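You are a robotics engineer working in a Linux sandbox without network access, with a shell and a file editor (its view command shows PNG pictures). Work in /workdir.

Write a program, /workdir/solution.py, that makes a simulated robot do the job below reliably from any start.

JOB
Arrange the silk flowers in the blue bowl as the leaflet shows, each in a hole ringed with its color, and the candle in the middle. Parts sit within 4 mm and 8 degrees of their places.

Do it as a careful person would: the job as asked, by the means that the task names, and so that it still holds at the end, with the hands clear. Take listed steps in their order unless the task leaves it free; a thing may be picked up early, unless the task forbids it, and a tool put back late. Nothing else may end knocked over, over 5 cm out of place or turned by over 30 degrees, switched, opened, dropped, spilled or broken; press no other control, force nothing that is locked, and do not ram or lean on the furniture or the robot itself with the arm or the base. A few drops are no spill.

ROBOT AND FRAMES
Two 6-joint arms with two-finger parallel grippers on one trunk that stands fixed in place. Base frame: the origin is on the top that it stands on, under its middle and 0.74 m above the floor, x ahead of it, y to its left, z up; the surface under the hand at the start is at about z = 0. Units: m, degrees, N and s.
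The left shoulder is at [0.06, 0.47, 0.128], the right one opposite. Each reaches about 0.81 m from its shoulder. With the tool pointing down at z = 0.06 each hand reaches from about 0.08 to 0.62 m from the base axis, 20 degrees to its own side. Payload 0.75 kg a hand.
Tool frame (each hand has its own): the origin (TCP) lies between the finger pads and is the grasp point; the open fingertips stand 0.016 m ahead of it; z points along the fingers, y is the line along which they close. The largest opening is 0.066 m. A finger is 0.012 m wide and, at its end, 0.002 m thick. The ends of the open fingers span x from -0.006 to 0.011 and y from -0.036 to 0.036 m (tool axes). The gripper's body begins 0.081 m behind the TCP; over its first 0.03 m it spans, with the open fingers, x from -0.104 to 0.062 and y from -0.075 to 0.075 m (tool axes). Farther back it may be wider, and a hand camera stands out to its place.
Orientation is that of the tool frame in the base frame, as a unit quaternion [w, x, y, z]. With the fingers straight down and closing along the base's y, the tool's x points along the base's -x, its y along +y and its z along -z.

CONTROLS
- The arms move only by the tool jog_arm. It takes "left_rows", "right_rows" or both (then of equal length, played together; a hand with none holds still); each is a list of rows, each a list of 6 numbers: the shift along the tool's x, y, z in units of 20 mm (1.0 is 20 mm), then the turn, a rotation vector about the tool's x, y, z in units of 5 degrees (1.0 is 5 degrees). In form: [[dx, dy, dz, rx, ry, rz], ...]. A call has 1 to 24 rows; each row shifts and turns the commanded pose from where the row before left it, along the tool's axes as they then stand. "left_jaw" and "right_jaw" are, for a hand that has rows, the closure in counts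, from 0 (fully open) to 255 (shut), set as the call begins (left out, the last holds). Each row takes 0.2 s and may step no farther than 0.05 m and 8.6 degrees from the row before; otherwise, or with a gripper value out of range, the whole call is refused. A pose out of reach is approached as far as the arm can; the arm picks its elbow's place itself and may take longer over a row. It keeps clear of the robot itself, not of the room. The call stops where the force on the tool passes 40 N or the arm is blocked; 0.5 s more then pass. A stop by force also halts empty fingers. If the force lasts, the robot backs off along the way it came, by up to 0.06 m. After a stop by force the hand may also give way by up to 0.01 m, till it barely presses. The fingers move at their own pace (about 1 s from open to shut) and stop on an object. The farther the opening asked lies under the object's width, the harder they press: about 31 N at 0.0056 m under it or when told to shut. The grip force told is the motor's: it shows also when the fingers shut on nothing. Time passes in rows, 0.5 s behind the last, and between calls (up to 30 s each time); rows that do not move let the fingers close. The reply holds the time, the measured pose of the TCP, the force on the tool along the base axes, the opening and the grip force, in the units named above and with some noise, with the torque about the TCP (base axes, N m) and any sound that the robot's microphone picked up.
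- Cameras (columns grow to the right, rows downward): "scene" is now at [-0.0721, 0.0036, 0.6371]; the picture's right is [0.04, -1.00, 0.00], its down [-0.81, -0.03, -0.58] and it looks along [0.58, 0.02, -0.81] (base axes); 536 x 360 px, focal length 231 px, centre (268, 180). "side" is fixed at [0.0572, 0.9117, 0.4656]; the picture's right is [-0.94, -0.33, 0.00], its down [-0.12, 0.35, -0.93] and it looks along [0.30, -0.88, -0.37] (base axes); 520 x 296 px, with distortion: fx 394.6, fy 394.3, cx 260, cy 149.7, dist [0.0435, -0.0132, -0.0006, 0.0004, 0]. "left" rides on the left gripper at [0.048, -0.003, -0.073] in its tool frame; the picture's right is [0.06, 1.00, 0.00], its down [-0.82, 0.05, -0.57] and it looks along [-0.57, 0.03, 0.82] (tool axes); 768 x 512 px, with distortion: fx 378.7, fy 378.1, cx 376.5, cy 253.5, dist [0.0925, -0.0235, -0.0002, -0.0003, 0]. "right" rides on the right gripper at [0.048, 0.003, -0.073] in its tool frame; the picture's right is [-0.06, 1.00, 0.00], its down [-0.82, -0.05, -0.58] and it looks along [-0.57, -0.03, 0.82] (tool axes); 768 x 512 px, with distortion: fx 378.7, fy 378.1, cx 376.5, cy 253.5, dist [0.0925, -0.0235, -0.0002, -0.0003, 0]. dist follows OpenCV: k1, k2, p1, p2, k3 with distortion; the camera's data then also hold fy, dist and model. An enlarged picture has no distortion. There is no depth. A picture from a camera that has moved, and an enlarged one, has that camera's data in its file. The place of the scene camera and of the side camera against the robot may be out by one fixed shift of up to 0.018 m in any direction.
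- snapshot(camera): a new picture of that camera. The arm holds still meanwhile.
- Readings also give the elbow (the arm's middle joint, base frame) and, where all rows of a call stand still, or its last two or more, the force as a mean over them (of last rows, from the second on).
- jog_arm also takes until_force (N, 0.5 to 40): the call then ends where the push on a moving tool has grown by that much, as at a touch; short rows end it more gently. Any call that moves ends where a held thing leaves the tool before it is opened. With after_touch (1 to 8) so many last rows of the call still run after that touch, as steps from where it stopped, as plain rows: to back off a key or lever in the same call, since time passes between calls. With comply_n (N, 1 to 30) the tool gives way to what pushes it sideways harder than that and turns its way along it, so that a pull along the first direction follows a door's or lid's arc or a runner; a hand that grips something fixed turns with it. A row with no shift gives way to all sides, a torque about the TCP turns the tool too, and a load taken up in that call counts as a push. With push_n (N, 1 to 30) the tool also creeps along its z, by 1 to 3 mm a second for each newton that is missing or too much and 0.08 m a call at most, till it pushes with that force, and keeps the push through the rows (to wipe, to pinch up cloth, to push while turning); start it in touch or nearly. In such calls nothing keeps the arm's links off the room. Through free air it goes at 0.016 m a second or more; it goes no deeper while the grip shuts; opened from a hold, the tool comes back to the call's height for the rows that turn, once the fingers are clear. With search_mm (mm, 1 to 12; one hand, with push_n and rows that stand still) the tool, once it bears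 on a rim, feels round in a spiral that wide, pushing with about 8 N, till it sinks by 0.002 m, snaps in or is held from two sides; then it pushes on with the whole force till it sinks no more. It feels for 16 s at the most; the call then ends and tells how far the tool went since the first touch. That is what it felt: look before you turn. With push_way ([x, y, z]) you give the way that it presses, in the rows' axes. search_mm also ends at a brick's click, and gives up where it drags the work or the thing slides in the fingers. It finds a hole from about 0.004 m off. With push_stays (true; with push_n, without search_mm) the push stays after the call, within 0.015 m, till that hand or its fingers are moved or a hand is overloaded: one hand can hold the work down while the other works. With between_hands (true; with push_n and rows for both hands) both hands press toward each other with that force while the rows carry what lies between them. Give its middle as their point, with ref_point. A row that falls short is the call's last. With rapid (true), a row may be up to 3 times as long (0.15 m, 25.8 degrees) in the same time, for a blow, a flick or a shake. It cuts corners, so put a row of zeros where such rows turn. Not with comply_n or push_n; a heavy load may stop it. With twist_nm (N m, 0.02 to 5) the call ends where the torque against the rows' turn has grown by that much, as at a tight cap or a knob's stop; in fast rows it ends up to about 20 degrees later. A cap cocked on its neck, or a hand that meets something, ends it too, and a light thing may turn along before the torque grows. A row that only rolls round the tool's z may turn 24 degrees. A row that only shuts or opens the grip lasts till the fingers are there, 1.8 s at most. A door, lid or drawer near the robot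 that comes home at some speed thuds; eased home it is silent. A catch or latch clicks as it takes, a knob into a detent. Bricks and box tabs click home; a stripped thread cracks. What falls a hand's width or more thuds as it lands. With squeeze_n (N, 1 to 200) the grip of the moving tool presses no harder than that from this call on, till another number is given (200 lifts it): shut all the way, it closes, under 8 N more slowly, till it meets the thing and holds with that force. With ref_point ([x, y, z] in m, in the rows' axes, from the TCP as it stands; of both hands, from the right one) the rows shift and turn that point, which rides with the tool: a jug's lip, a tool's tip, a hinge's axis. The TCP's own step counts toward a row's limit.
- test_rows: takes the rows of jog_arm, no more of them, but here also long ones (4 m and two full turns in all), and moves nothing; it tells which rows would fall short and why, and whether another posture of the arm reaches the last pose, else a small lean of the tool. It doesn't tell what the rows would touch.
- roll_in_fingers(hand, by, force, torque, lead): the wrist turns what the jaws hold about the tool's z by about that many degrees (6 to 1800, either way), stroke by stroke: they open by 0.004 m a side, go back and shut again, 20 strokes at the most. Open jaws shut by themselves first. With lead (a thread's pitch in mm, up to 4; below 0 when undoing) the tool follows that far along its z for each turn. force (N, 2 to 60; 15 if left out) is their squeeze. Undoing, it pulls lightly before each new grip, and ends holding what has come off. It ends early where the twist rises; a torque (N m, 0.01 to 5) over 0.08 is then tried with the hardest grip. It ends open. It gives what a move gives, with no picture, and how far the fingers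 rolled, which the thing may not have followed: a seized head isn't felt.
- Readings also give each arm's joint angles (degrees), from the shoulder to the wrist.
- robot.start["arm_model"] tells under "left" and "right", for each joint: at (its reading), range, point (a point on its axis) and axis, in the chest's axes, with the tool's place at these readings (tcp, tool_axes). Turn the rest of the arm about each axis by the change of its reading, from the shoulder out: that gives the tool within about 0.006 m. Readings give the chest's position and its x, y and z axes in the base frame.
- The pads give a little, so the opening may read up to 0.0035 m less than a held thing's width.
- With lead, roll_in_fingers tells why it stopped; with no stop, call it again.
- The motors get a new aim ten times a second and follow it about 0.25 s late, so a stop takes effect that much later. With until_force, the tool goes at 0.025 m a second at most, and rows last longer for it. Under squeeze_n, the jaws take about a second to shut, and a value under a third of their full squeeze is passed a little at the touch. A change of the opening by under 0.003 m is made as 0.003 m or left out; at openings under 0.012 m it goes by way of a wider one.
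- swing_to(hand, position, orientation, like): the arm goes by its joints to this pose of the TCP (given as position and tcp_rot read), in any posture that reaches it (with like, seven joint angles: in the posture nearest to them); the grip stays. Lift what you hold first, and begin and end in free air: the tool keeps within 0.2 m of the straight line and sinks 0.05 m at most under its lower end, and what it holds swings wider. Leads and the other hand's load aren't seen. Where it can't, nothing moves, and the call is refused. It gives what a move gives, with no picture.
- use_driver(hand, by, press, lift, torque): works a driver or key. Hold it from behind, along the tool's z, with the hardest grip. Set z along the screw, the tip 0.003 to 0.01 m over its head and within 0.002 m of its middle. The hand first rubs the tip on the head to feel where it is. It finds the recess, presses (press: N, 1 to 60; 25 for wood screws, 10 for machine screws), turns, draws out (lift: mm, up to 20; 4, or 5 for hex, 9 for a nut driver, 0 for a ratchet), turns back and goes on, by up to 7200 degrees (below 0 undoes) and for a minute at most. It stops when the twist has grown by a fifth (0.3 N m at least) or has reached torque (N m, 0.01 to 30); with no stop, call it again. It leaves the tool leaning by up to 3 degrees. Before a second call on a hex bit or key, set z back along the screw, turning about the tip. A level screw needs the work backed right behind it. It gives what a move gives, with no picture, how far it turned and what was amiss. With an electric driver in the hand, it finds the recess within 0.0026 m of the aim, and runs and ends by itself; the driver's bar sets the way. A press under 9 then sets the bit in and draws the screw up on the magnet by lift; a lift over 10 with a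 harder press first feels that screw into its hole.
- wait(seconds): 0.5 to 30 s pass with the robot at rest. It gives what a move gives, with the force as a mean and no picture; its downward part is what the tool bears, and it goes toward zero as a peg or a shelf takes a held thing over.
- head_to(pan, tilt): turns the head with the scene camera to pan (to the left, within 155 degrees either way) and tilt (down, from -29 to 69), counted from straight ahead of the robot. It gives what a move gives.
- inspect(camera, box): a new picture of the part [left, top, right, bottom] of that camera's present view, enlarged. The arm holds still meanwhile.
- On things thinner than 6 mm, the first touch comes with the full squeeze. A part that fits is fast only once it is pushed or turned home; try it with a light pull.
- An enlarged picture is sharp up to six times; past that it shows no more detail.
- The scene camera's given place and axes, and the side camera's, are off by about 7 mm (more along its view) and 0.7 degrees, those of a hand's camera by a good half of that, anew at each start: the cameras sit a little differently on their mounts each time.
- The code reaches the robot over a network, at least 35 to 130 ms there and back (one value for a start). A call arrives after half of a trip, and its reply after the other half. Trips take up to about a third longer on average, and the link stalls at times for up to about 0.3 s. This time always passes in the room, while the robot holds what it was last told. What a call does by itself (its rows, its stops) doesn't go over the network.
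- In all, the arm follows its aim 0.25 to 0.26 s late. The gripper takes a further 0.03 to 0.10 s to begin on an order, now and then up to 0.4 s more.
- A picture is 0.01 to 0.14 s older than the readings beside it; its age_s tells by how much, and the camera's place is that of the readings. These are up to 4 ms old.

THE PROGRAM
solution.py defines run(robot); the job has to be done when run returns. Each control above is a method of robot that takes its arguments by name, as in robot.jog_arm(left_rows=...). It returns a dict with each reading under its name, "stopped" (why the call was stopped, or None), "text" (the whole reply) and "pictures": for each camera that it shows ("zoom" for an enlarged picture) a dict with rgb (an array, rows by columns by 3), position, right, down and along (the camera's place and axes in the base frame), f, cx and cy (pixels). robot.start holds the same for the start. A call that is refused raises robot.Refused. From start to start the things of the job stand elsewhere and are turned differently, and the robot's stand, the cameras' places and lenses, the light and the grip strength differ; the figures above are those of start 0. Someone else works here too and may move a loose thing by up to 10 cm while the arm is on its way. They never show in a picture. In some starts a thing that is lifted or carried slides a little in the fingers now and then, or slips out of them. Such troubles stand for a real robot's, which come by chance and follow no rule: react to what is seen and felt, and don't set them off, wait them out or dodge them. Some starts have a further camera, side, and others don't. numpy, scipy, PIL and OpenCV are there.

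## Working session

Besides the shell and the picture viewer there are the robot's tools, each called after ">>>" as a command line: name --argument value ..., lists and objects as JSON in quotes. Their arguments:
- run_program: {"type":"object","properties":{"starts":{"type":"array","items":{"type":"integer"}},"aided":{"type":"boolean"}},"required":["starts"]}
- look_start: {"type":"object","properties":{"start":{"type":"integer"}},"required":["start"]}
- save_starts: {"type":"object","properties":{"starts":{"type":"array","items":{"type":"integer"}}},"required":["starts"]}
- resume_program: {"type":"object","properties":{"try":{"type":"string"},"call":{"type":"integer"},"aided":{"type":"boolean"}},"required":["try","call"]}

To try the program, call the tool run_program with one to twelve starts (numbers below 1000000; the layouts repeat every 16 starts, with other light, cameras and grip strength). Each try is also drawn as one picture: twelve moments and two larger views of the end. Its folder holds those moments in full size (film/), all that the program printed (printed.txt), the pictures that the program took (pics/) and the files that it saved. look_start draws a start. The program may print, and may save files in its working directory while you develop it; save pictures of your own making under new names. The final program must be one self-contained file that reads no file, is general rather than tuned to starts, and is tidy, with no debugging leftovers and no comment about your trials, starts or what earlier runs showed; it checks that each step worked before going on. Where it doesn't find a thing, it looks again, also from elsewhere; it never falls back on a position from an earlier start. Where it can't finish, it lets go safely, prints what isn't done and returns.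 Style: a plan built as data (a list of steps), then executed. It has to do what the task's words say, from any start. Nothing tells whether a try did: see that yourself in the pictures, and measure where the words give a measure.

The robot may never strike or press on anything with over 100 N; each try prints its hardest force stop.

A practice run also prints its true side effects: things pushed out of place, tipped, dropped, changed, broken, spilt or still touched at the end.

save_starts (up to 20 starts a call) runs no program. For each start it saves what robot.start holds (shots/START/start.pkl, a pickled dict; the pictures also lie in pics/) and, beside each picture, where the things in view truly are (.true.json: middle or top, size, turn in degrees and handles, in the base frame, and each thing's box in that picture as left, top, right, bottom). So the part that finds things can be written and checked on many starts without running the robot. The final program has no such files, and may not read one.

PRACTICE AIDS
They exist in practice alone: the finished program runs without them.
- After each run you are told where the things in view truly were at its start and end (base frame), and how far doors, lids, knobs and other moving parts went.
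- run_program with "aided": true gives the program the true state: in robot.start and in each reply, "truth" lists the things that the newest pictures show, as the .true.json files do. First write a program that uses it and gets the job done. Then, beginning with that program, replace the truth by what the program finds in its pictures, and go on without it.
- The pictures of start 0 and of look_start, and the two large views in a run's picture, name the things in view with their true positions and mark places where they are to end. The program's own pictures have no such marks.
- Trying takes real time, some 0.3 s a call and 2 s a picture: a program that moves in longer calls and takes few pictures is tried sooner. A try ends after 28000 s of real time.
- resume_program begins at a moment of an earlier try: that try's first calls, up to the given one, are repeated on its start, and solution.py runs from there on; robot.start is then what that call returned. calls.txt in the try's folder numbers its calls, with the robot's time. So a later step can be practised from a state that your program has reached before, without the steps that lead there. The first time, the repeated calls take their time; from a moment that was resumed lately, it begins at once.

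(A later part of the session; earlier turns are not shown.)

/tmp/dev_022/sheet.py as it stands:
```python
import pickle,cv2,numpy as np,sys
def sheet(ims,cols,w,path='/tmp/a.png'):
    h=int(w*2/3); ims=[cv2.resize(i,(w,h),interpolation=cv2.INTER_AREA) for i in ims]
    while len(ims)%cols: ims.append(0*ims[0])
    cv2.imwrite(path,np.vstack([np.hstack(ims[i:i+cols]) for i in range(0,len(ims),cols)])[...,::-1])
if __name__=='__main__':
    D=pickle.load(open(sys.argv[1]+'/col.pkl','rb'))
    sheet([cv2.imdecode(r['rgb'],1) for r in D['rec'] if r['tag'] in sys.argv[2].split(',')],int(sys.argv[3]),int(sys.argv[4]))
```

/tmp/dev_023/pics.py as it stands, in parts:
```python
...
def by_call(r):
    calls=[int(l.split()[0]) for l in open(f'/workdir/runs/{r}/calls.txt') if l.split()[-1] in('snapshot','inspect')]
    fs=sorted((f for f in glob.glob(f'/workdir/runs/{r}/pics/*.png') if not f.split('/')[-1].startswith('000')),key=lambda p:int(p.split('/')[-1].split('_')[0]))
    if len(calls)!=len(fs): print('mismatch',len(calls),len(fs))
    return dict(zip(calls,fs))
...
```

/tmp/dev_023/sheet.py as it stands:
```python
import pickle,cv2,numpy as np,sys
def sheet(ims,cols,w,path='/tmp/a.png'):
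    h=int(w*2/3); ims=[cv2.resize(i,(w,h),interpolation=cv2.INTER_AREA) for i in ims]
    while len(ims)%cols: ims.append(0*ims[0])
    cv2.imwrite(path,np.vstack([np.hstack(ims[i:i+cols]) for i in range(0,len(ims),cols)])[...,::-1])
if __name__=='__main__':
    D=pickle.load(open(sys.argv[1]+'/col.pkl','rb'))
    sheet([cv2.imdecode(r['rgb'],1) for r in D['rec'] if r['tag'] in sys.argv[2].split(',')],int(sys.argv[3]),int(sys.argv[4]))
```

>>> run_program --starts '[112,113,114,115,116,117,118,119,120,121,122,123]'

```text
start 112: the program ran to its end; ended at 1294 s after 716 calls; force stops 0; side effects: none; picture: runs/025_start112/film.png
truly, at the start (base frame, m): footed bowl middle [0.421, 0.144, 0.036], turned -83.0 degrees; flower frog middle [0.254, 0.382, 0.027], turned -116.0 degrees; white silk chrysanthemum middle [0.331, -0.287, 0.016], turned -130.0 degrees; red silk rose middle [0.256, -0.058, 0.013], turned -177.0 degrees; white silk chrysanthemum middle [0.519, 0.317, 0.016], turned -89.0 degrees; red silk rose middle [0.125, 0.104, 0.013], turned -104.0 degrees; white silk chrysanthemum middle [0.424, 0.289, 0.016], turned -112.0 degrees; red silk rose middle [0.504, -0.25, 0.013], turned 39.0 degrees; yellow silk tulip middle [0.521, -0.104, 0.011], turned -178.0 degrees; yellow silk tulip middle [0.418, -0.296, 0.011], turned 93.0 degrees; yellow silk tulip middle [0.234, -0.248, 0.011], turned -156.0 degrees; taper candle middle [0.434, 0.517, 0.102], turned -83.0 degrees; stem holder middle [0.31, -0.13, 0.018], turned -90.0 degrees; stem holder middle [0.42, -0.13, 0.018], turned -90.0 degrees; centerpiece leaflet middle [0.673, 0.18, 0.133], turned -87.0 degrees; stem holder middle [0.442, 0.45, 0.018], turned -83.0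 degrees
truly, at the end (base frame, m): footed bowl middle [0.421, 0.144, 0.036], turned -83.0 degrees; flower frog middle [0.421, 0.143, 0.074], turned -15.0 degrees; white silk chrysanthemum middle [0.379, 0.1, 0.105], turned 122.0 degrees; red silk rose middle [0.439, 0.085, 0.105], turned -18.0 degrees; white silk chrysanthemum middle [0.48, 0.128, 0.105], turned -93.0 degrees; red silk rose middle [0.463, 0.185, 0.106], turned -144.0 degrees; white silk chrysanthemum middle [0.405, 0.202, 0.105], turned -26.0 degrees; red silk rose middle [0.364, 0.157, 0.106], turned -63.0 degrees; yellow silk tulip middle [0.391, 0.174, 0.138], turned 65.0 degrees; yellow silk tulip middle [0.41, 0.102, 0.138], turned 173.0 degrees; yellow silk tulip middle [0.463, 0.156, 0.138], turned -32.0 degrees; taper candle middle [0.422, 0.144, 0.172], turned -147.0 degrees; stem holder middle [0.442, 0.449, 0.018], turned -83.0 degrees
set red rose 2: something keeps the fingers from the red rose
The centerpiece is done.

start 113: the program ran to its end; ended at 1447 s after 758 calls; force stops 1, the hardest at 49 N; side effects: none; picture: runs/025_start113/film.png
truly, at the start (base frame, m): footed bowl middle [0.237, 0.162, 0.036], turned -18.0 degrees; flower frog middle [0.449, 0.133, 0.027], turned -56.0 degrees; white silk chrysanthemum middle [0.262, -0.283, 0.016], turned 180.0 degrees; red silk rose middle [0.114, -0.081, 0.013], turned -22.0 degrees; white silk chrysanthemum middle [0.326, 0.429, 0.016], turned 54.0 degrees; red silk rose middle [0.472, -0.041, 0.013], turned 45.0 degrees; white silk chrysanthemum middle [0.476, 0.279, 0.016], turned -108.0 degrees; red silk rose middle [0.51, -0.19, 0.013], turned -164.0 degrees; yellow silk tulip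 middle [0.158, 0.023, 0.011], turned -52.0 degrees; yellow silk tulip middle [0.14, -0.177, 0.011], turned -2.0 degrees; yellow silk tulip middle [0.294, -0.358, 0.01], turned -134.0 degrees; taper candle middle [0.418, 0.442, 0.102], turned -89.0 degrees; stem holder middle [0.418, 0.374, 0.018], turned -89.0 degrees; stem holder middle [0.232, -0.117, 0.018], turned -100.0 degrees; stem holder middle [0.407, -0.214, 0.018], turned -84.0 degrees; centerpiece leaflet middle [0.664, 0.026, 0.133], turned -91.0 degrees
truly, at the end (base frame, m): footed bowl middle [0.237, 0.162, 0.036], turned -18.0 degrees; flower frog middle [0.237, 0.161, 0.074], turned 15.0 degrees; white silk chrysanthemum middle [0.295, 0.177, 0.105], turned 137.0 degrees; red silk rose middle [0.178, 0.144, 0.105], turned -148.0 degrees; white silk chrysanthemum middle [0.194, 0.204, 0.105], turned 4.0 degrees; red silk rose middle [0.251, 0.219, 0.106], turned -153.0 degrees; white silk chrysanthemum middle [0.221, 0.103, 0.105], turned -137.0 degrees; red silk rose middle [0.281, 0.121, 0.106], turned 53.0 degrees; yellow silk tulip middle [0.267, 0.192, 0.138], turned 30.0 degrees; yellow silk tulip middle [0.25, 0.121, 0.138], turned -166.0 degrees; yellow silk tulip middle [0.196, 0.173, 0.138], turned -3.0 degrees; taper candle middle [0.237, 0.161, 0.172], turned 57.0 degrees; stem holder middle [0.418, 0.374, 0.018], turned -89.0 degrees
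set white chrysanthemum 3: the right arm was stopped on its way (stopped in row 4 (right hand): the force on the tool passed its limit at 49 N (the readings are from after the stop); the commanded pose is now the measured one)
set white chrysanthemum 3: something keeps the fingers from the white chrysanthemum
set red rose 3: something keeps the fingers from the red rose
set red rose 3: the fingers did not close on the red rose
The centerpiece is done.

start 114: the program ran to its end; ended at 1202 s after 649 calls; force stops 0; side effects: none; picture: runs/025_start114/film.png
truly, at the start (base frame, m): footed bowl middle [0.348, 0.023, 0.036], turned -9.0 degrees; flower frog middle [0.269, 0.21, 0.027], turned -96.0 degrees; white silk chrysanthemum middle [0.217, -0.339, 0.016], turned -138.0 degrees; red silk rose middle [0.188, -0.124, 0.017], turned -156.0 degrees; white silk chrysanthemum middle [0.516, 0.356, 0.016], turned -97.0 degrees; red silk rose middle [0.303, -0.433, 0.013], turned 136.0 degrees; white silk chrysanthemum middle [0.305, 0.371, 0.016], turned -55.0 degrees; red silk rose middle [0.528, -0.397, 0.013], turned 101.0 degrees; yellow silk tulip middle [0.197, -0.076, 0.011], turned 126.0 degrees; yellow silk tulip middle [0.601, -0.258, 0.01], turned -153.0 degrees; yellow silk tulip middle [0.574, -0.299, 0.011], turned 24.0 degrees; taper candle middle [0.432, 0.398, 0.102], turned -94.0 degrees; stem holder middle [0.29, -0.255, 0.018], turned -85.0 degrees; stem holder middle [0.42, -0.23, 0.018], turned -90.0 degrees; stem holder middle [0.428, 0.33, 0.018], turned -94.0 degrees
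truly, at the end (base frame, m): footed bowl middle [0.348, 0.023, 0.036], turned -9.0 degrees; flower frog middle [0.349, 0.022, 0.074], turned -118.0 degrees; white silk chrysanthemum middle [0.316, 0.073, 0.105], turned 19.0 degrees; red silk rose middle [0.376, 0.075, 0.106], turned -166.0 degrees; white silk chrysanthemum middle [0.321, -0.032, 0.105], turned -101.0 degrees; red silk rose middle [0.29, 0.019, 0.106], turned -15.0 degrees; white silk chrysanthemum middle [0.409, 0.025, 0.105], turned -79.0 degrees; red silk rose middle [0.381, -0.028, 0.106], turned 105.0 degrees; yellow silk tulip middle [0.385, 0.045, 0.138], turned -34.0 degrees; yellow silk tulip middle [0.351, -0.02, 0.138], turned -9.0 degrees; yellow silk tulip middle [0.31, 0.042, 0.138], turned 77.0 degrees; taper candle middle [0.349, 0.022, 0.172], turned -134.0 degrees
The centerpiece is done.

start 115: the program ran to its end; ended at 1206 s after 643 calls; force stops 0; side effects: none; picture: runs/025_start115/film.png
truly, at the start (base frame, m): footed bowl middle [0.244, 0.087, 0.036], turned 112.0 degrees; flower frog middle [0.238, 0.28, 0.027], turned -79.0 degrees; white silk chrysanthemum middle [0.294, -0.368, 0.016], turned -8.0 degrees; red silk rose middle [0.13, -0.06, 0.013], turned -88.0 degrees; white silk chrysanthemum middle [0.198, 0.373, 0.016], turned 76.0 degrees; red silk rose middle [0.188, -0.327, 0.013], turned 89.0 degrees; white silk chrysanthemum middle [0.438, 0.275, 0.016], turned 40.0 degrees; red silk rose middle [0.157, -0.159, 0.013], turned 7.0 degrees; yellow silk tulip middle [0.457, 0.194, 0.011], turned 146.0 degrees; yellow silk tulip middle [0.352, -0.348, 0.011], turned 21.0 degrees; yellow silk tulip middle [0.462, -0.241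, 0.011], turned -173.0 degrees; taper candle middle [0.371, 0.5, 0.102], turned -88.0 degrees; stem holder middle [0.26, -0.18, 0.018], turned -90.0 degrees; stem holder middle [0.37, -0.18, 0.018], turned -90.0 degrees; centerpiece leaflet middle [0.624, 0.142, 0.133], turned -88.0 degrees; stem holder middle [0.373, 0.432, 0.018], turned -88.0 degrees
truly, at the end (base frame, m): footed bowl middle [0.244, 0.087, 0.036], turned 112.0 degrees; flower frog middle [0.245, 0.086, 0.074], turned -91.0 degrees; white silk chrysanthemum middle [0.193, 0.118, 0.105], turned 80.0 degrees; red silk rose middle [0.245, 0.146, 0.106], turned -177.0 degrees; white silk chrysanthemum middle [0.246, 0.026, 0.105], turned -60.0 degrees; red silk rose middle [0.194, 0.056, 0.106], turned -11.0 degrees; white silk chrysanthemum middle [0.297, 0.116, 0.105], turned -102.0 degrees; red silk rose middle [0.296, 0.057, 0.106], turned 138.0 degrees; yellow silk tulip middle [0.202, 0.089, 0.138], turned 35.0 degrees; yellow silk tulip middle [0.266, 0.048, 0.138], turned 165.0 degrees; yellow silk tulip middle [0.266, 0.123, 0.138], turned 140.0 degrees; taper candle middle [0.244, 0.086, 0.172], turned 167.0 degrees; stem holder middle [0.373, 0.432, 0.018], turned -88.0 degrees
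set red rose 3: something keeps the fingers from the red rose
The centerpiece is done.

start 116: the program ran to its end; ended at 1170 s after 612 calls; force stops 0; side effects: none; picture: runs/025_start116/film.png
truly, at the start (base frame, m): footed bowl middle [0.295, 0.124, 0.036], turned -171.0 degrees; flower frog middle [0.285, 0.331, 0.027], turned 140.0 degrees; white silk chrysanthemum middle [0.175, -0.316, 0.016], turned -53.0 degrees; red silk rose middle [0.378, -0.094, 0.013], turned -58.0 degrees; white silk chrysanthemum middle [0.344, 0.484, 0.016], turned -110.0 degrees; red silk rose middle [0.404, -0.467, 0.013], turned 69.0 degrees; white silk chrysanthemum middle [0.491, 0.325, 0.016], turned -49.0 degrees; red silk rose middle [0.554, -0.262, 0.013], turned 121.0 degrees; yellow silk tulip middle [0.481, 0.022, 0.011], turned -161.0 degrees; yellow silk tulip middle [0.466, -0.402, 0.011], turned 113.0 degrees; yellow silk tulip middle [0.176, -0.232, 0.011], turned 23.0 degrees; taper candle middle [0.414, 0.441, 0.102], turned -86.0 degrees; stem holder middle [0.261, -0.217, 0.018], turned -85.0 degrees; stem holder middle [0.385, -0.274, 0.018], turned -82.0 degrees; stem holder middle [0.419, 0.373, 0.018], turned -86.0 degrees; centerpiece leaflet middle [0.676, 0.043, 0.133], turned -92.0 degrees
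truly, at the end (base frame, m): footed bowl middle [0.295, 0.124, 0.036], turned -171.0 degrees; flower frog middle [0.293, 0.124, 0.074], turned 136.0 degrees; white silk chrysanthemum middle [0.25, 0.166, 0.105], turned 59.0 degrees; red silk rose middle [0.309, 0.18, 0.106], turned -106.0 degrees; white silk chrysanthemum middle [0.351, 0.14, 0.105], turned -125.0 degrees; red silk rose middle [0.337, 0.083, 0.106], turned 46.0 degrees; white silk chrysanthemum middle [0.279, 0.065, 0.105], turned -121.0 degrees; red silk rose middle [0.237, 0.107, 0.106], turned -1.0 degrees; yellow silk tulip middle [0.323, 0.155, 0.138], turned -27.0 degrees; yellow silk tulip middle [0.252, 0.132, 0.138], turned 136.0 degrees; yellow silk tulip middle [0.305, 0.082, 0.138], turned -167.0 degrees; taper candle middle [0.293, 0.124, 0.172], turned 166.0 degrees; stem holder middle [0.419, 0.373, 0.018], turned -86.0 degrees
The centerpiece is done.

start 117: the program ran to its end; ended at 1203 s after 649 calls; force stops 0; side effects: none; picture: runs/025_start117/film.png
truly, at the start (base frame, m): footed bowl middle [0.378, 0.119, 0.036], turned 95.0 degrees; flower frog middle [0.149, 0.276, 0.027], turned -115.0 degrees; white silk chrysanthemum middle [0.515, -0.152, 0.016], turned -108.0 degrees; red silk rose middle [0.222, -0.534, 0.014], turned -163.0 degrees; white silk chrysanthemum middle [0.373, 0.536, 0.016], turned -4.0 degrees; red silk rose middle [0.323, -0.403, 0.016], turned -70.0 degrees; white silk chrysanthemum middle [0.542, 0.342, 0.052], turned -46.0 degrees; red silk rose middle [0.188, -0.017, 0.013], turned 74.0 degrees; yellow silk tulip middle [0.416, -0.383, 0.011], turned 83.0 degrees; yellow silk tulip middle [0.306, -0.043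, 0.011], turned -141.0 degrees; yellow silk tulip middle [0.362, -0.461, 0.011], turned -91.0 degrees; taper candle middle [0.406, 0.464, 0.102], turned -70.0 degrees; stem holder middle [0.363, -0.258, 0.018], turned -84.0 degrees; stem holder middle [0.228, -0.222, 0.018], turned -96.0 degrees; stem holder middle [0.429, 0.4, 0.018], turned -70.0 degrees; centerpiece leaflet middle [0.64, 0.133, 0.133], turned -84.0 degrees
truly, at the end (base frame, m): footed bowl middle [0.378, 0.119, 0.036], turned 95.0 degrees; flower frog middle [0.379, 0.119, 0.074], turned -120.0 degrees; white silk chrysanthemum middle [0.349, 0.066, 0.105], turned 89.0 degrees; red silk rose middle [0.408, 0.067, 0.106], turned 153.0 degrees; white silk chrysanthemum middle [0.348, 0.171, 0.105], turned 82.0 degrees; red silk rose middle [0.409, 0.173, 0.105], turned 60.0 degrees; white silk chrysanthemum middle [0.439, 0.119, 0.105], turned -163.0 degrees; red silk rose middle [0.32, 0.117, 0.106], turned -56.0 degrees; yellow silk tulip middle [0.379, 0.076, 0.138], turned -171.0 degrees; yellow silk tulip middle [0.415, 0.141, 0.138], turned -2.0 degrees; yellow silk tulip middle [0.342, 0.141, 0.138], turned 69.0 degrees; taper candle middle [0.378, 0.119, 0.172], turned -117.0 degrees; stem holder middle [0.429, 0.4, 0.018], turned -70.0 degrees
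set white chrysanthemum 3: no loose white chrysanthemum is in sight
The centerpiece is done.

start 118: the program ran to its end; ended at 1036 s after 572 calls; force stops 0; side effects: none; picture: runs/025_start118/film.png
truly, at the start (base frame, m): footed bowl middle [0.238, 0.05, 0.036], turned 74.0 degrees; flower frog middle [0.24, 0.27, 0.027], turned -39.0 degrees; white silk chrysanthemum middle [0.278, -0.394, 0.016], turned -170.0 degrees; red silk rose middle [0.511, -0.106, 0.013], turned -162.0 degrees; white silk chrysanthemum middle [0.54, 0.347, 0.016], turned 90.0 degrees; red silk rose middle [0.135, -0.165, 0.013], turned -156.0 degrees; white silk chrysanthemum middle [0.273, 0.407, 0.016], turned -150.0 degrees; red silk rose middle [0.538, -0.029, 0.013], turned -156.0 degrees; yellow silk tulip middle [0.497, 0.118, 0.011], turned 132.0 degrees; yellow silk tulip middle [0.374, -0.39, 0.011], turned -49.0 degrees; yellow silk tulip middle [0.501, -0.263, 0.011], turned 142.0 degrees; taper candle middle [0.464, 0.437, 0.102], turned -77.0 degrees; stem holder middle [0.302, -0.22, 0.018], turned -92.0 degrees; stem holder middle [0.411, -0.223, 0.018], turned -92.0 degrees; centerpiece leaflet middle [0.669, 0.05, 0.133], turned -90.0 degrees; stem holder middle [0.48, 0.371, 0.018], turned -77.0 degrees
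truly, at the end (base frame, m): footed bowl middle [0.161, 0.012, 0.036], turned 73.0 degrees; flower frog middle [0.161, 0.013, 0.074], turned 61.0 degrees; white silk chrysanthemum middle [0.191, 0.066, 0.105], turned 109.0 degrees; red silk rose middle [0.221, 0.016, 0.106], turned 97.0 degrees; white silk chrysanthemum middle [0.193, -0.038, 0.105], turned -180.0 degrees; red silk rose middle [0.133, -0.039, 0.106], turned 13.0 degrees; white silk chrysanthemum middle [0.101, 0.012, 0.105], turned 164.0 degrees; red silk rose middle [0.132, 0.066, 0.106], turned 4.0 degrees; yellow silk tulip middle [0.199, -0.006, 0.138], turned -25.0 degrees; yellow silk tulip middle [0.162, 0.056, 0.138], turned 161.0 degrees; yellow silk tulip middle [0.127, -0.011, 0.138], turned -148.0 degrees; taper candle middle [0.162, 0.013, 0.172], turned 167.0 degrees
The centerpiece is done.

start 119: the program ran to its end; ended at 1047 s after 591 calls; force stops 0; side effects: none; picture: runs/025_start119/film.png
truly, at the start (base frame, m): footed bowl middle [0.282, 0.113, 0.036], turned 3.0 degrees; flower frog middle [0.096, 0.261, 0.027], turned 138.0 degrees; white silk chrysanthemum middle [0.393, -0.388, 0.016], turned -161.0 degrees; red silk rose middle [0.42, 0.063, 0.013], turned 1.0 degrees; white silk chrysanthemum middle [0.35, 0.552, 0.016], turned -9.0 degrees; red silk rose middle [0.558, -0.239, 0.013], turned -156.0 degrees; white silk chrysanthemum middle [0.371, 0.254, 0.016], turned 2.0 degrees; red silk rose middle [0.195, -0.039, 0.013], turned 120.0 degrees; yellow silk tulip middle [0.287, -0.487, 0.01], turned -173.0 degrees; yellow silk tulip middle [0.238, -0.318, 0.011], turned 42.0 degrees; yellow silk tulip middle [0.477, -0.35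, 0.011], turned -23.0 degrees; taper candle middle [0.383, 0.457, 0.102], turned -99.0 degrees; stem holder middle [0.352, -0.205, 0.018], turned -95.0 degrees; stem holder middle [0.462, -0.216, 0.018], turned -95.0 degrees; stem holder middle [0.372, 0.39, 0.018], turned -99.0 degrees; centerpiece leaflet middle [0.626, 0.1, 0.133], turned -91.0 degrees
truly, at the end (base frame, m): footed bowl middle [0.282, 0.113, 0.036], turned 3.0 degrees; flower frog middle [0.282, 0.114, 0.074], turned 137.0 degrees; white silk chrysanthemum middle [0.268, 0.055, 0.105], turned 154.0 degrees; red silk rose middle [0.293, 0.172, 0.106], turned -162.0 degrees; white silk chrysanthemum middle [0.339, 0.133, 0.105], turned -106.0 degrees; red silk rose middle [0.226, 0.096, 0.106], turned 7.0 degrees; white silk chrysanthemum middle [0.238, 0.155, 0.105], turned -175.0 degrees; red silk rose middle [0.327, 0.074, 0.106], turned 61.0 degrees; yellow silk tulip middle [0.311, 0.146, 0.138], turned 152.0 degrees; yellow silk tulip middle [0.24, 0.123, 0.138], turned 128.0 degrees; yellow silk tulip middle [0.295, 0.073, 0.138], turned -151.0 degrees; taper candle middle [0.282, 0.115, 0.172], turned 152.0 degrees; stem holder middle [0.372, 0.39, 0.018], turned -99.0 degrees
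The centerpiece is done.

start 120: the program ran to its end; ended at 1025 s after 563 calls; force stops 0; side effects: none; picture: runs/025_start120/film.png
truly, at the start (base frame, m): footed bowl middle [0.227, 0.144, 0.036], turned -101.0 degrees; flower frog middle [0.257, 0.34, 0.027], turned -97.0 degrees; white silk chrysanthemum middle [0.457, -0.363, 0.016], turned 107.0 degrees; red silk rose middle [0.509, -0.102, 0.013], turned -32.0 degrees; white silk chrysanthemum middle [0.449, 0.466, 0.016], turned -137.0 degrees; red silk rose middle [0.167, -0.01, 0.013], turned -102.0 degrees; white silk chrysanthemum middle [0.385, 0.17, 0.016], turned 80.0 degrees; red silk rose middle [0.28, -0.372, 0.014], turned 123.0 degrees; yellow silk tulip middle [0.462, 0.135, 0.011], turned 168.0 degrees; yellow silk tulip middle [0.525, -0.245, 0.011], turned 162.0 degrees; yellow silk tulip middle [0.38, 0.111, 0.011], turned -44.0 degrees; taper candle middle [0.509, 0.446, 0.102], turned -108.0 degrees; stem holder middle [0.311, -0.147, 0.018], turned -90.0 degrees; stem holder middle [0.42, -0.13, 0.018], turned -90.0 degrees; stem holder middle [0.488, 0.381, 0.018], turned -108.0 degrees; centerpiece leaflet middle [0.666, 0.213, 0.133], turned -91.0 degrees
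truly, at the end (base frame, m): footed bowl middle [0.227, 0.144, 0.036], turned -101.0 degrees; flower frog middle [0.228, 0.144, 0.074], turned -120.0 degrees; white silk chrysanthemum middle [0.199, 0.092, 0.105], turned 24.0 degrees; red silk rose middle [0.166, 0.145, 0.105], turned 174.0 degrees; white silk chrysanthemum middle [0.198, 0.196, 0.105], turned -33.0 degrees; red silk rose middle [0.258, 0.195, 0.106], turned -118.0 degrees; white silk chrysanthemum middle [0.289, 0.144, 0.105], turned -131.0 degrees; red silk rose middle [0.258, 0.091, 0.105], turned -136.0 degrees; yellow silk tulip middle [0.228, 0.102, 0.138], turned -30.0 degrees; yellow silk tulip middle [0.266, 0.164, 0.138], turned -139.0 degrees; yellow silk tulip middle [0.19, 0.165, 0.138], turned 18.0 degrees; taper candle middle [0.229, 0.144, 0.172], turned 62.0 degrees
The centerpiece is done.

start 121: the program ran to its end; ended at 1121 s after 595 calls; force stops 0; side effects: none; picture: runs/025_start121/film.png
truly, at the start (base frame, m): footed bowl middle [0.375, 0.053, 0.036], turned -91.0 degrees; flower frog middle [0.197, 0.195, 0.027], turned -125.0 degrees; white silk chrysanthemum middle [0.144, -0.254, 0.016], turned -90.0 degrees; red silk rose middle [0.619, -0.313, 0.013], turned 158.0 degrees; white silk chrysanthemum middle [0.505, 0.037, 0.016], turned 95.0 degrees; red silk rose middle [0.193, -0.009, 0.013], turned -77.0 degrees; white silk chrysanthemum middle [0.333, 0.346, 0.016], turned 79.0 degrees; red silk rose middle [0.212, -0.366, 0.013], turned 119.0 degrees; yellow silk tulip middle [0.526, 0.14, 0.011], turned 12.0 degrees; yellow silk tulip middle [0.267, 0.041, 0.011], turned 10.0 degrees; yellow silk tulip middle [0.502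, -0.296, 0.011], turned 11.0 degrees; taper candle middle [0.436, 0.445, 0.102], turned -90.0 degrees; stem holder middle [0.31, -0.23, 0.018], turned -90.0 degrees; stem holder middle [0.42, -0.23, 0.018], turned -90.0 degrees; stem holder middle [0.437, 0.377, 0.018], turned -90.0 degrees
truly, at the end (base frame, m): footed bowl middle [0.375, 0.053, 0.036], turned -91.0 degrees; flower frog middle [0.375, 0.052, 0.074], turned -31.0 degrees; white silk chrysanthemum middle [0.427, 0.022, 0.105], turned 0.0 degrees; red silk rose middle [0.619, -0.313, 0.013], turned 158.0 degrees; white silk chrysanthemum middle [0.475, 0.029, 0.016], turned 23.0 degrees; red silk rose middle [0.193, -0.009, 0.013], turned -77.0 degrees; white silk chrysanthemum middle [0.376, 0.112, 0.105], turned 41.0 degrees; red silk rose middle [0.212, -0.366, 0.013], turned 119.0 degrees; yellow silk tulip middle [0.5, 0.13, 0.011], turned 30.0 degrees; yellow silk tulip middle [0.267, 0.041, 0.011], turned 10.0 degrees; yellow silk tulip middle [0.502, -0.296, 0.011], turned 11.0 degrees; taper candle middle [0.436, 0.445, 0.102], turned -90.0 degrees
set white chrysanthemum 3: something keeps the fingers from the white chrysanthemum
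set white chrysanthemum 3: no loose white chrysanthemum is in sight
set white chrysanthemum 3: no loose white chrysanthemum is in sight
set white chrysanthemum 3: no loose white chrysanthemum is in sight
set white chrysanthemum 3: no loose white chrysanthemum is in sight
set white chrysanthemum 3: no loose white chrysanthemum is in sight
set white chrysanthemum 3: no loose white chrysanthemum is in sight
set white chrysanthemum 3: no loose white chrysanthemum is in sight
set white chrysanthemum 3: no loose white chrysanthemum is in sight
set white chrysanthemum 3: no loose white chrysanthemum is in sight
Not done: set white chrysanthemum 3; set red rose 1; set red rose 2; set red rose 3; set yellow tulip 1; set yellow tulip 2; set yellow tulip 3; set the candle; check the centerpiece and take the hands away

start 122: the program ran to its end; ended at 989 s after 564 calls; force stops 0; side effects: none; picture: runs/025_start122/film.png
truly, at the start (base frame, m): footed bowl middle [0.423, 0.072, 0.036], turned 13.0 degrees; flower frog middle [0.19, 0.105, 0.027], turned 63.0 degrees; white silk chrysanthemum middle [0.355, -0.45, 0.016], turned 36.0 degrees; red silk rose middle [0.522, -0.256, 0.013], turned -114.0 degrees; white silk chrysanthemum middle [0.241, 0.329, 0.016], turned -12.0 degrees; red silk rose middle [0.137, -0.027, 0.013], turned 62.0 degrees; white silk chrysanthemum middle [0.348, 0.279, 0.016], turned -101.0 degrees; red silk rose middle [0.277, -0.232, 0.032], turned 71.0 degrees; yellow silk tulip middle [0.188, -0.096, 0.011], turned 45.0 degrees; yellow silk tulip middle [0.466, -0.085, 0.011], turned -101.0 degrees; yellow silk tulip middle [0.474, -0.383, 0.011], turned 156.0 degrees; taper candle middle [0.443, 0.417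, 0.102], turned -91.0 degrees; stem holder middle [0.324, -0.258, 0.018], turned -94.0 degrees; stem holder middle [0.434, -0.265, 0.018], turned -94.0 degrees; stem holder middle [0.442, 0.349, 0.018], turned -91.0 degrees; centerpiece leaflet middle [0.677, 0.121, 0.133], turned -91.0 degrees
truly, at the end (base frame, m): footed bowl middle [0.423, 0.072, 0.036], turned 13.0 degrees; flower frog middle [0.424, 0.071, 0.074], turned -119.0 degrees; white silk chrysanthemum middle [0.395, 0.018, 0.105], turned 80.0 degrees; red silk rose middle [0.456, 0.021, 0.106], turned 37.0 degrees; white silk chrysanthemum middle [0.484, 0.072, 0.105], turned -76.0 degrees; red silk rose middle [0.454, 0.123, 0.106], turned -71.0 degrees; white silk chrysanthemum middle [0.392, 0.123, 0.105], turned 18.0 degrees; red silk rose middle [0.364, 0.072, 0.106], turned 56.0 degrees; yellow silk tulip middle [0.386, 0.091, 0.138], turned 114.0 degrees; yellow silk tulip middle [0.459, 0.096, 0.138], turned 3.0 degrees; yellow silk tulip middle [0.425, 0.029, 0.138], turned 174.0 degrees; taper candle middle [0.424, 0.072, 0.172], turned -152.0 degrees
The centerpiece is done.

start 123: the program ran to its end; ended at 1090 s after 587 calls; force stops 0; side effects: none; picture: runs/025_start123/film.png
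truly, at the start (base frame, m): footed bowl middle [0.402, 0.07, 0.036], turned 89.0 degrees; flower frog middle [0.158, 0.235, 0.027], turned 157.0 degrees; white silk chrysanthemum middle [0.166, -0.145, 0.016], turned 71.0 degrees; red silk rose middle [0.248, 0.033, 0.013], turned 155.0 degrees; white silk chrysanthemum middle [0.25, 0.592, 0.016], turned -11.0 degrees; red silk rose middle [0.267, -0.359, 0.013], turned -97.0 degrees; white silk chrysanthemum middle [0.47, 0.37, 0.016], turned -98.0 degrees; red silk rose middle [0.461, -0.255, 0.013], turned -140.0 degrees; yellow silk tulip middle [0.206, -0.345, 0.011], turned -179.0 degrees; yellow silk tulip middle [0.348, -0.357, 0.011], turned 81.0 degrees; yellow silk tulip middle [0.465, -0.146, 0.011], turned 48.0 degrees; taper candle middle [0.326, 0.523, 0.102], turned -80.0 degrees; stem holder middle [0.377, -0.2, 0.018], turned -89.0 degrees; stem holder middle [0.267, -0.202, 0.018], turned -89.0 degrees; centerpiece leaflet middle [0.62, 0.085, 0.133], turned -89.0 degrees; stem holder middle [0.338, 0.456, 0.018], turned -80.0 degrees
truly, at the end (base frame, m): footed bowl middle [0.402, 0.07, 0.036], turned 89.0 degrees; flower frog middle [0.403, 0.07, 0.074], turned 135.0 degrees; white silk chrysanthemum middle [0.461, 0.086, 0.105], turned -88.0 degrees; red silk rose middle [0.417, 0.128, 0.106], turned -148.0 degrees; white silk chrysanthemum middle [0.386, 0.012, 0.105], turned -64.0 degrees; red silk rose middle [0.445, 0.026, 0.105], turned -41.0 degrees; white silk chrysanthemum middle [0.36, 0.113, 0.105], turned 5.0 degrees; red silk rose middle [0.345, 0.053, 0.106], turned -33.0 degrees; yellow silk tulip middle [0.432, 0.101, 0.138], turned -20.0 degrees; yellow silk tulip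 middle [0.414, 0.029, 0.138], turned -157.0 degrees; yellow silk tulip middle [0.361, 0.081, 0.138], turned 119.0 degrees; taper candle middle [0.402, 0.07, 0.172], turned -112.0 degrees; stem holder middle [0.338, 0.456, 0.018], turned -80.0 degrees
The centerpiece is done.
```

```bash
cd /workdir/dev; cat pics.py; wc -l /workdir/runs/025_start121/calls.txt; sed -n 228,275p /workdir/runs/025_start121/calls.txt | awk '{printf "%s:%s:%s  ",$1,$2,$4}'; ls /workdir/runs/025_start121/pics | head -3;  ls /workdir/runs/025_start121/pics | wc -l
```

```text
import sys,glob,cv2,numpy as np
from sheet import sheet
def by_call(r):
    calls=[int(l.split()[0]) for l in open(f'/workdir/runs/{r}/calls.txt') if l.split()[-1] in('snapshot','inspect')]
    fs=sorted((f for f in glob.glob(f'/workdir/runs/{r}/pics/*.png') if not f.split('/')[-1].startswith('000')),key=lambda p:int(p.split('/')[-1].split('_')[0]))
    if len(calls)!=len(fs): print('mismatch',len(calls),len(fs))
    return dict(zip(calls,fs))
if __name__=='__main__':
    # pics.py cols width run:call,call run:call   (the last picture up to that call)
    ims=[]
    for a in sys.argv[3:]:
        r,ns=a.split(':'); m=by_call(r)
        for n in ns.split(','):
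            c=max(k for k in m if k<=int(n)); f=m[c]
            im=cv2.imread(f)[...,::-1].copy(); cv2.putText(im,f"{r[-7:]} c{c} {f.split('/')[-1][:-4]}",(5,25),0,0.7,(0,255,255),2); ims.append(im)
    sheet(ims,int(sys.argv[1]),int(sys.argv[2]))
595 /workdir/runs/025_start121/calls.txt
228:423.9:jog_arm  229:425.1:jog_arm  230:426.2:jog_arm  231:427.4:jog_arm  232:428.6:jog_arm  233:430.8:jog_arm  234:432.8:jog_arm  235:432.9:snapshot  236:435.4:jog_arm  237:439.8:jog_arm  238:439.9:snapshot  239:443.5:jog_arm  240:443.6:snapshot  241:446.4:jog_arm  242:451.8:jog_arm  243:453.1:jog_arm  244:456.7:jog_arm  245:456.8:snapshot  246:460.8:jog_arm  247:460.9:snapshot  248:463.7:jog_arm  249:465.5:jog_arm  250:465.6:snapshot  251:467.7:jog_arm  252:469.2:jog_arm  253:470.1:jog_arm  254:472.6:jog_arm  255:473.5:jog_arm  256:474.5:jog_arm  257:476.9:jog_arm  258:477.9:jog_arm  259:478.9:jog_arm  260:480.7:jog_arm  261:482.1:jog_arm  262:483.5:jog_arm  263:485.5:jog_arm  264:490.8:jog_arm  265:491.6:jog_arm  266:493.4:jog_arm  267:494.5:head_to  268:494.6:snapshot  269:494.7:inspect  270:495.6:inspect  271:498.5:jog_arm  272:498.6:snapshot  273:502.9:jog_arm  274:503.0:snapshot  275:508.8:jog_arm  000_left.json
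000_left.png
000_right.json
522
```

View /workdir/runs/025_start121/film.png

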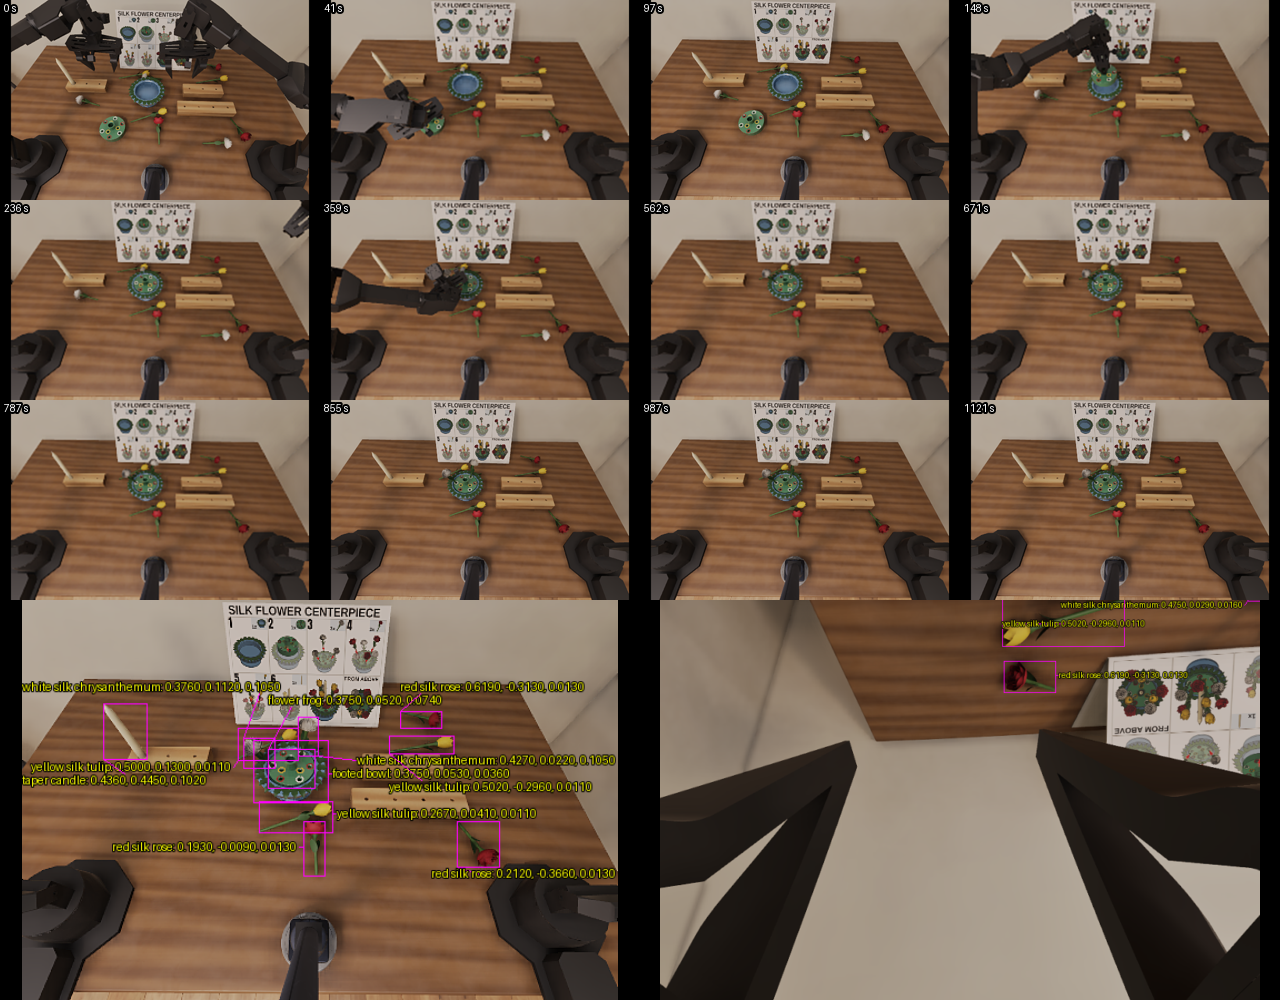

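```bash
cd /workdir/dev; grep -n "snapshot" /workdir/runs/025_start121/calls.txt | awk -F'[: ]' '$2>270 && $2<345{printf "%s ",$2}'; python - <<'E'
from pics import by_call
import os
m=by_call('025_start121')
cs=[238,240,245,247,250]+[c for c in m if 270<c<345 and ('left' in m[c] or 'right' in m[c])][:15]
os.system('python pics.py 5 400 025_start121:'+','.join(map(str,cs)))
E
```

```text
272 274 284 286 288 291 294 296 299 301 304 308 310 320 323 325 327 331 333 335 338 341 
```

View /tmp/a.png

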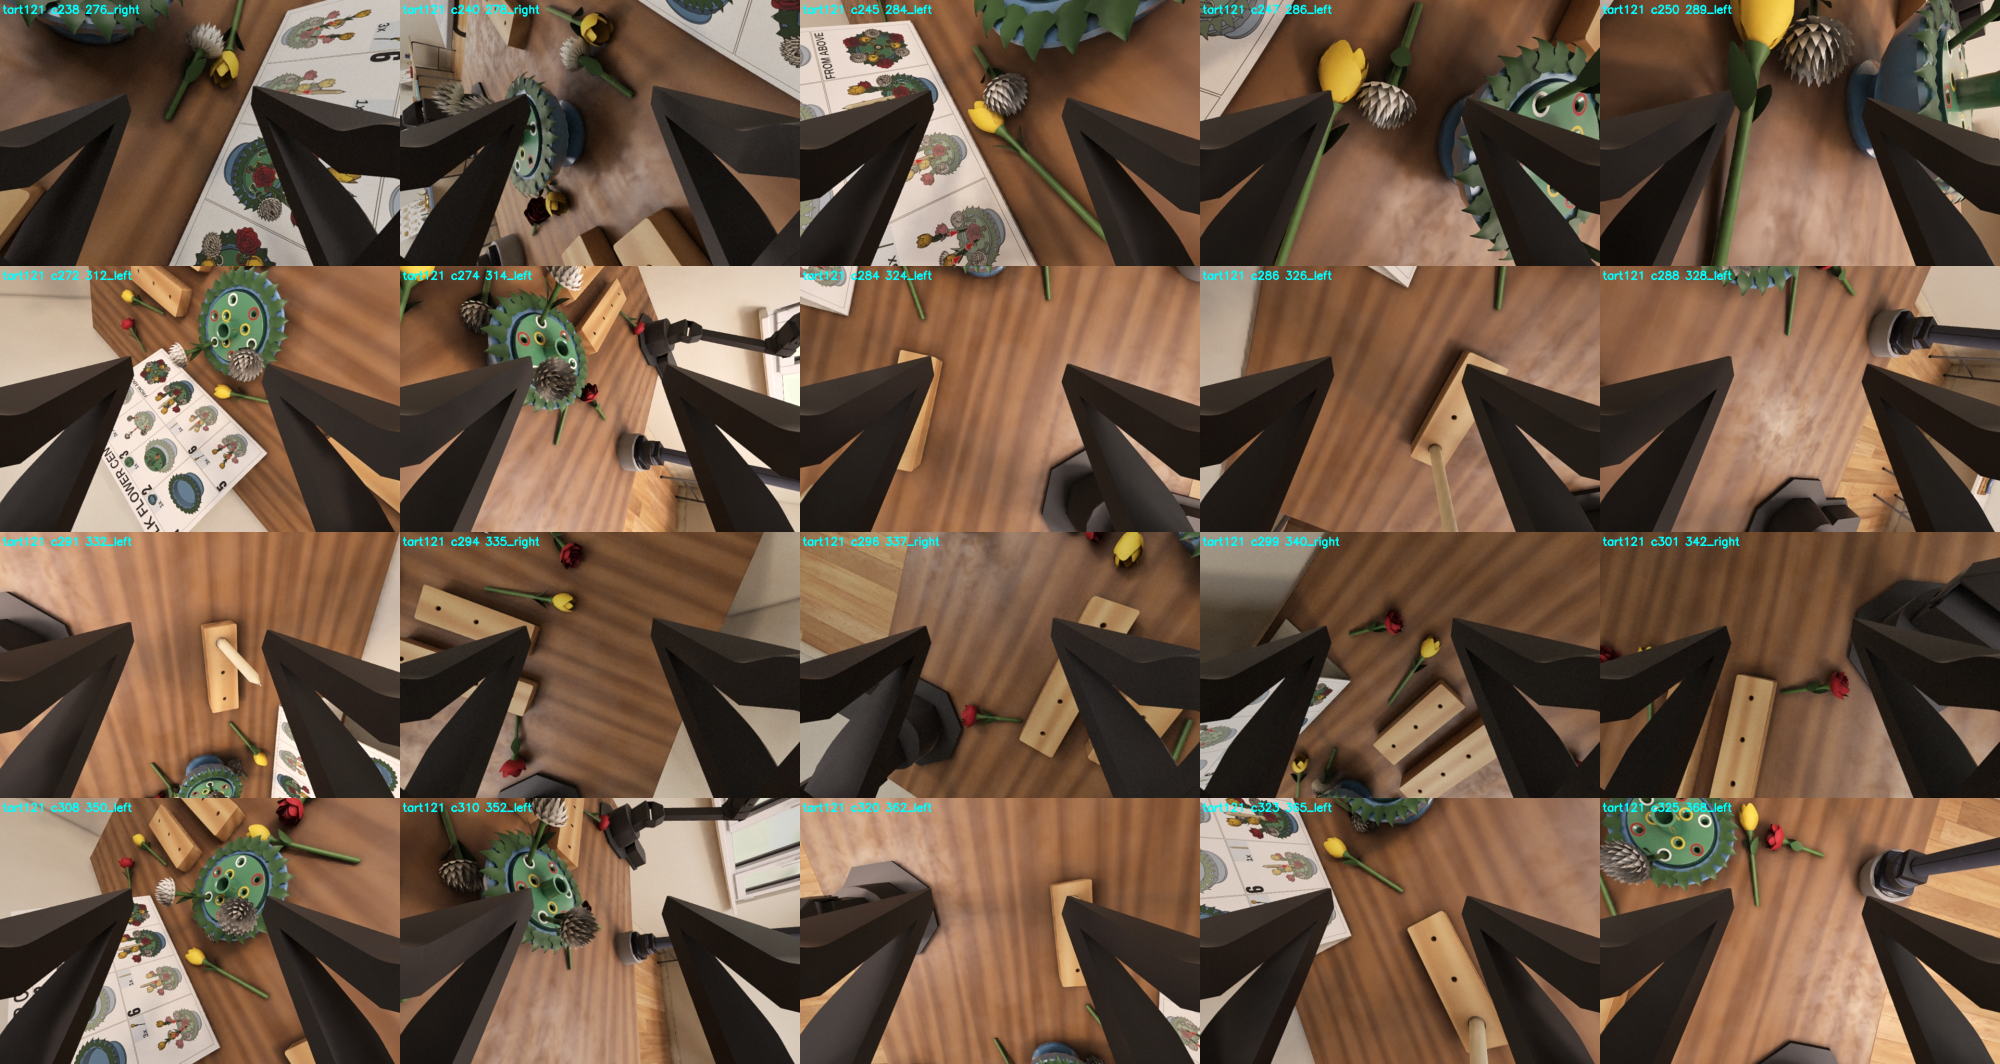

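```bash
cd /workdir/dev; grep -n -v "jog_arm$\|snapshot$\|inspect$" /workdir/runs/025_start113/calls.txt | head -20;  grep -n -v "jog_arm$\|snapshot$\|inspect$" /workdir/runs/025_start118/calls.txt | head; sed -n 215,300p /workdir/runs/025_start113/calls.txt | awk '{printf "%s:%s:%s  ",$1,$2,substr($4,1,3)}'
```

```text
2:2 2.8 s swing_to
5:5 7.7 s swing_to
7:7 12.2 s head_to
51:51 106.9 s head_to
122:122 241.5 s head_to
244:244 467.7 s head_to
291:291 549.3 s head_to
463:463 876.9 s head_to
516:516 985.8 s head_to
2:2 2.6 s swing_to
5:5 8.5 s swing_to
7:7 12.3 s head_to
47:47 87.0 s head_to
118:118 221.4 s head_to
215:416.3:jog  216:417.6:jog  217:418.8:jog  218:420.1:jog  219:421.3:jog  220:422.5:jog  221:423.8:jog  222:424.8:jog  223:427.1:jog  224:429.1:jog  225:429.2:sna  226:434.7:jog  227:437.8:jog  228:437.9:sna  229:441.2:jog  230:441.3:sna  231:444.1:jog  232:448.7:jog  233:448.9:sna  234:451.0:jog  235:452.0:jog  236:453.1:jog  237:454.9:jog  238:456.5:jog  239:457.9:jog  240:459.7:jog  241:461.5:jog  242:464.8:jog  243:466.6:jog  244:467.7:hea  245:467.8:sna  246:467.9:ins  247:468.9:ins  248:472.4:jog  249:472.5:sna  250:475.2:jog  251:475.3:sna  252:479.8:jog  253:479.9:ins  254:480.0:ins  255:480.1:ins  256:480.3:ins  257:480.4:ins  258:480.5:ins  259:484.3:jog  260:484.4:sna  261:487.0:jog  262:487.1:sna  263:491.1:jog  264:491.3:sna  265:495.7:jog  266:495.8:sna  267:499.6:jog  268:501.8:jog  269:501.9:sna  270:504.7:jog  271:504.9:sna  272:509.7:jog  273:509.8:sna  274:512.4:jog  275:512.5:sna  276:522.9:jog  277:523.0:sna  278:527.0:jog  279:527.2:sna  280:529.8:jog  281:533.7:jog  282:533.8:sna  283:535.9:jog  284:537.0:jog  285:538.0:jog  286:539.6:jog  287:541.2:jog  288:543.1:jog  289:546.3:jog  290:548.1:jog  291:549.3:hea  292:549.4:sna  293:549.5:ins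  294:550.5:ins  295:554.0:jog  296:554.1:sna  297:558.2:jog  298:558.3:sna  299:563.9:jog  300:565.4:jog  
```

```bash
cd /workdir/dev; python pics.py 4 450 025_start113:228,230,233,277,279,282 025_start118:8,48,58,60,119
```

```text
(no output)
```

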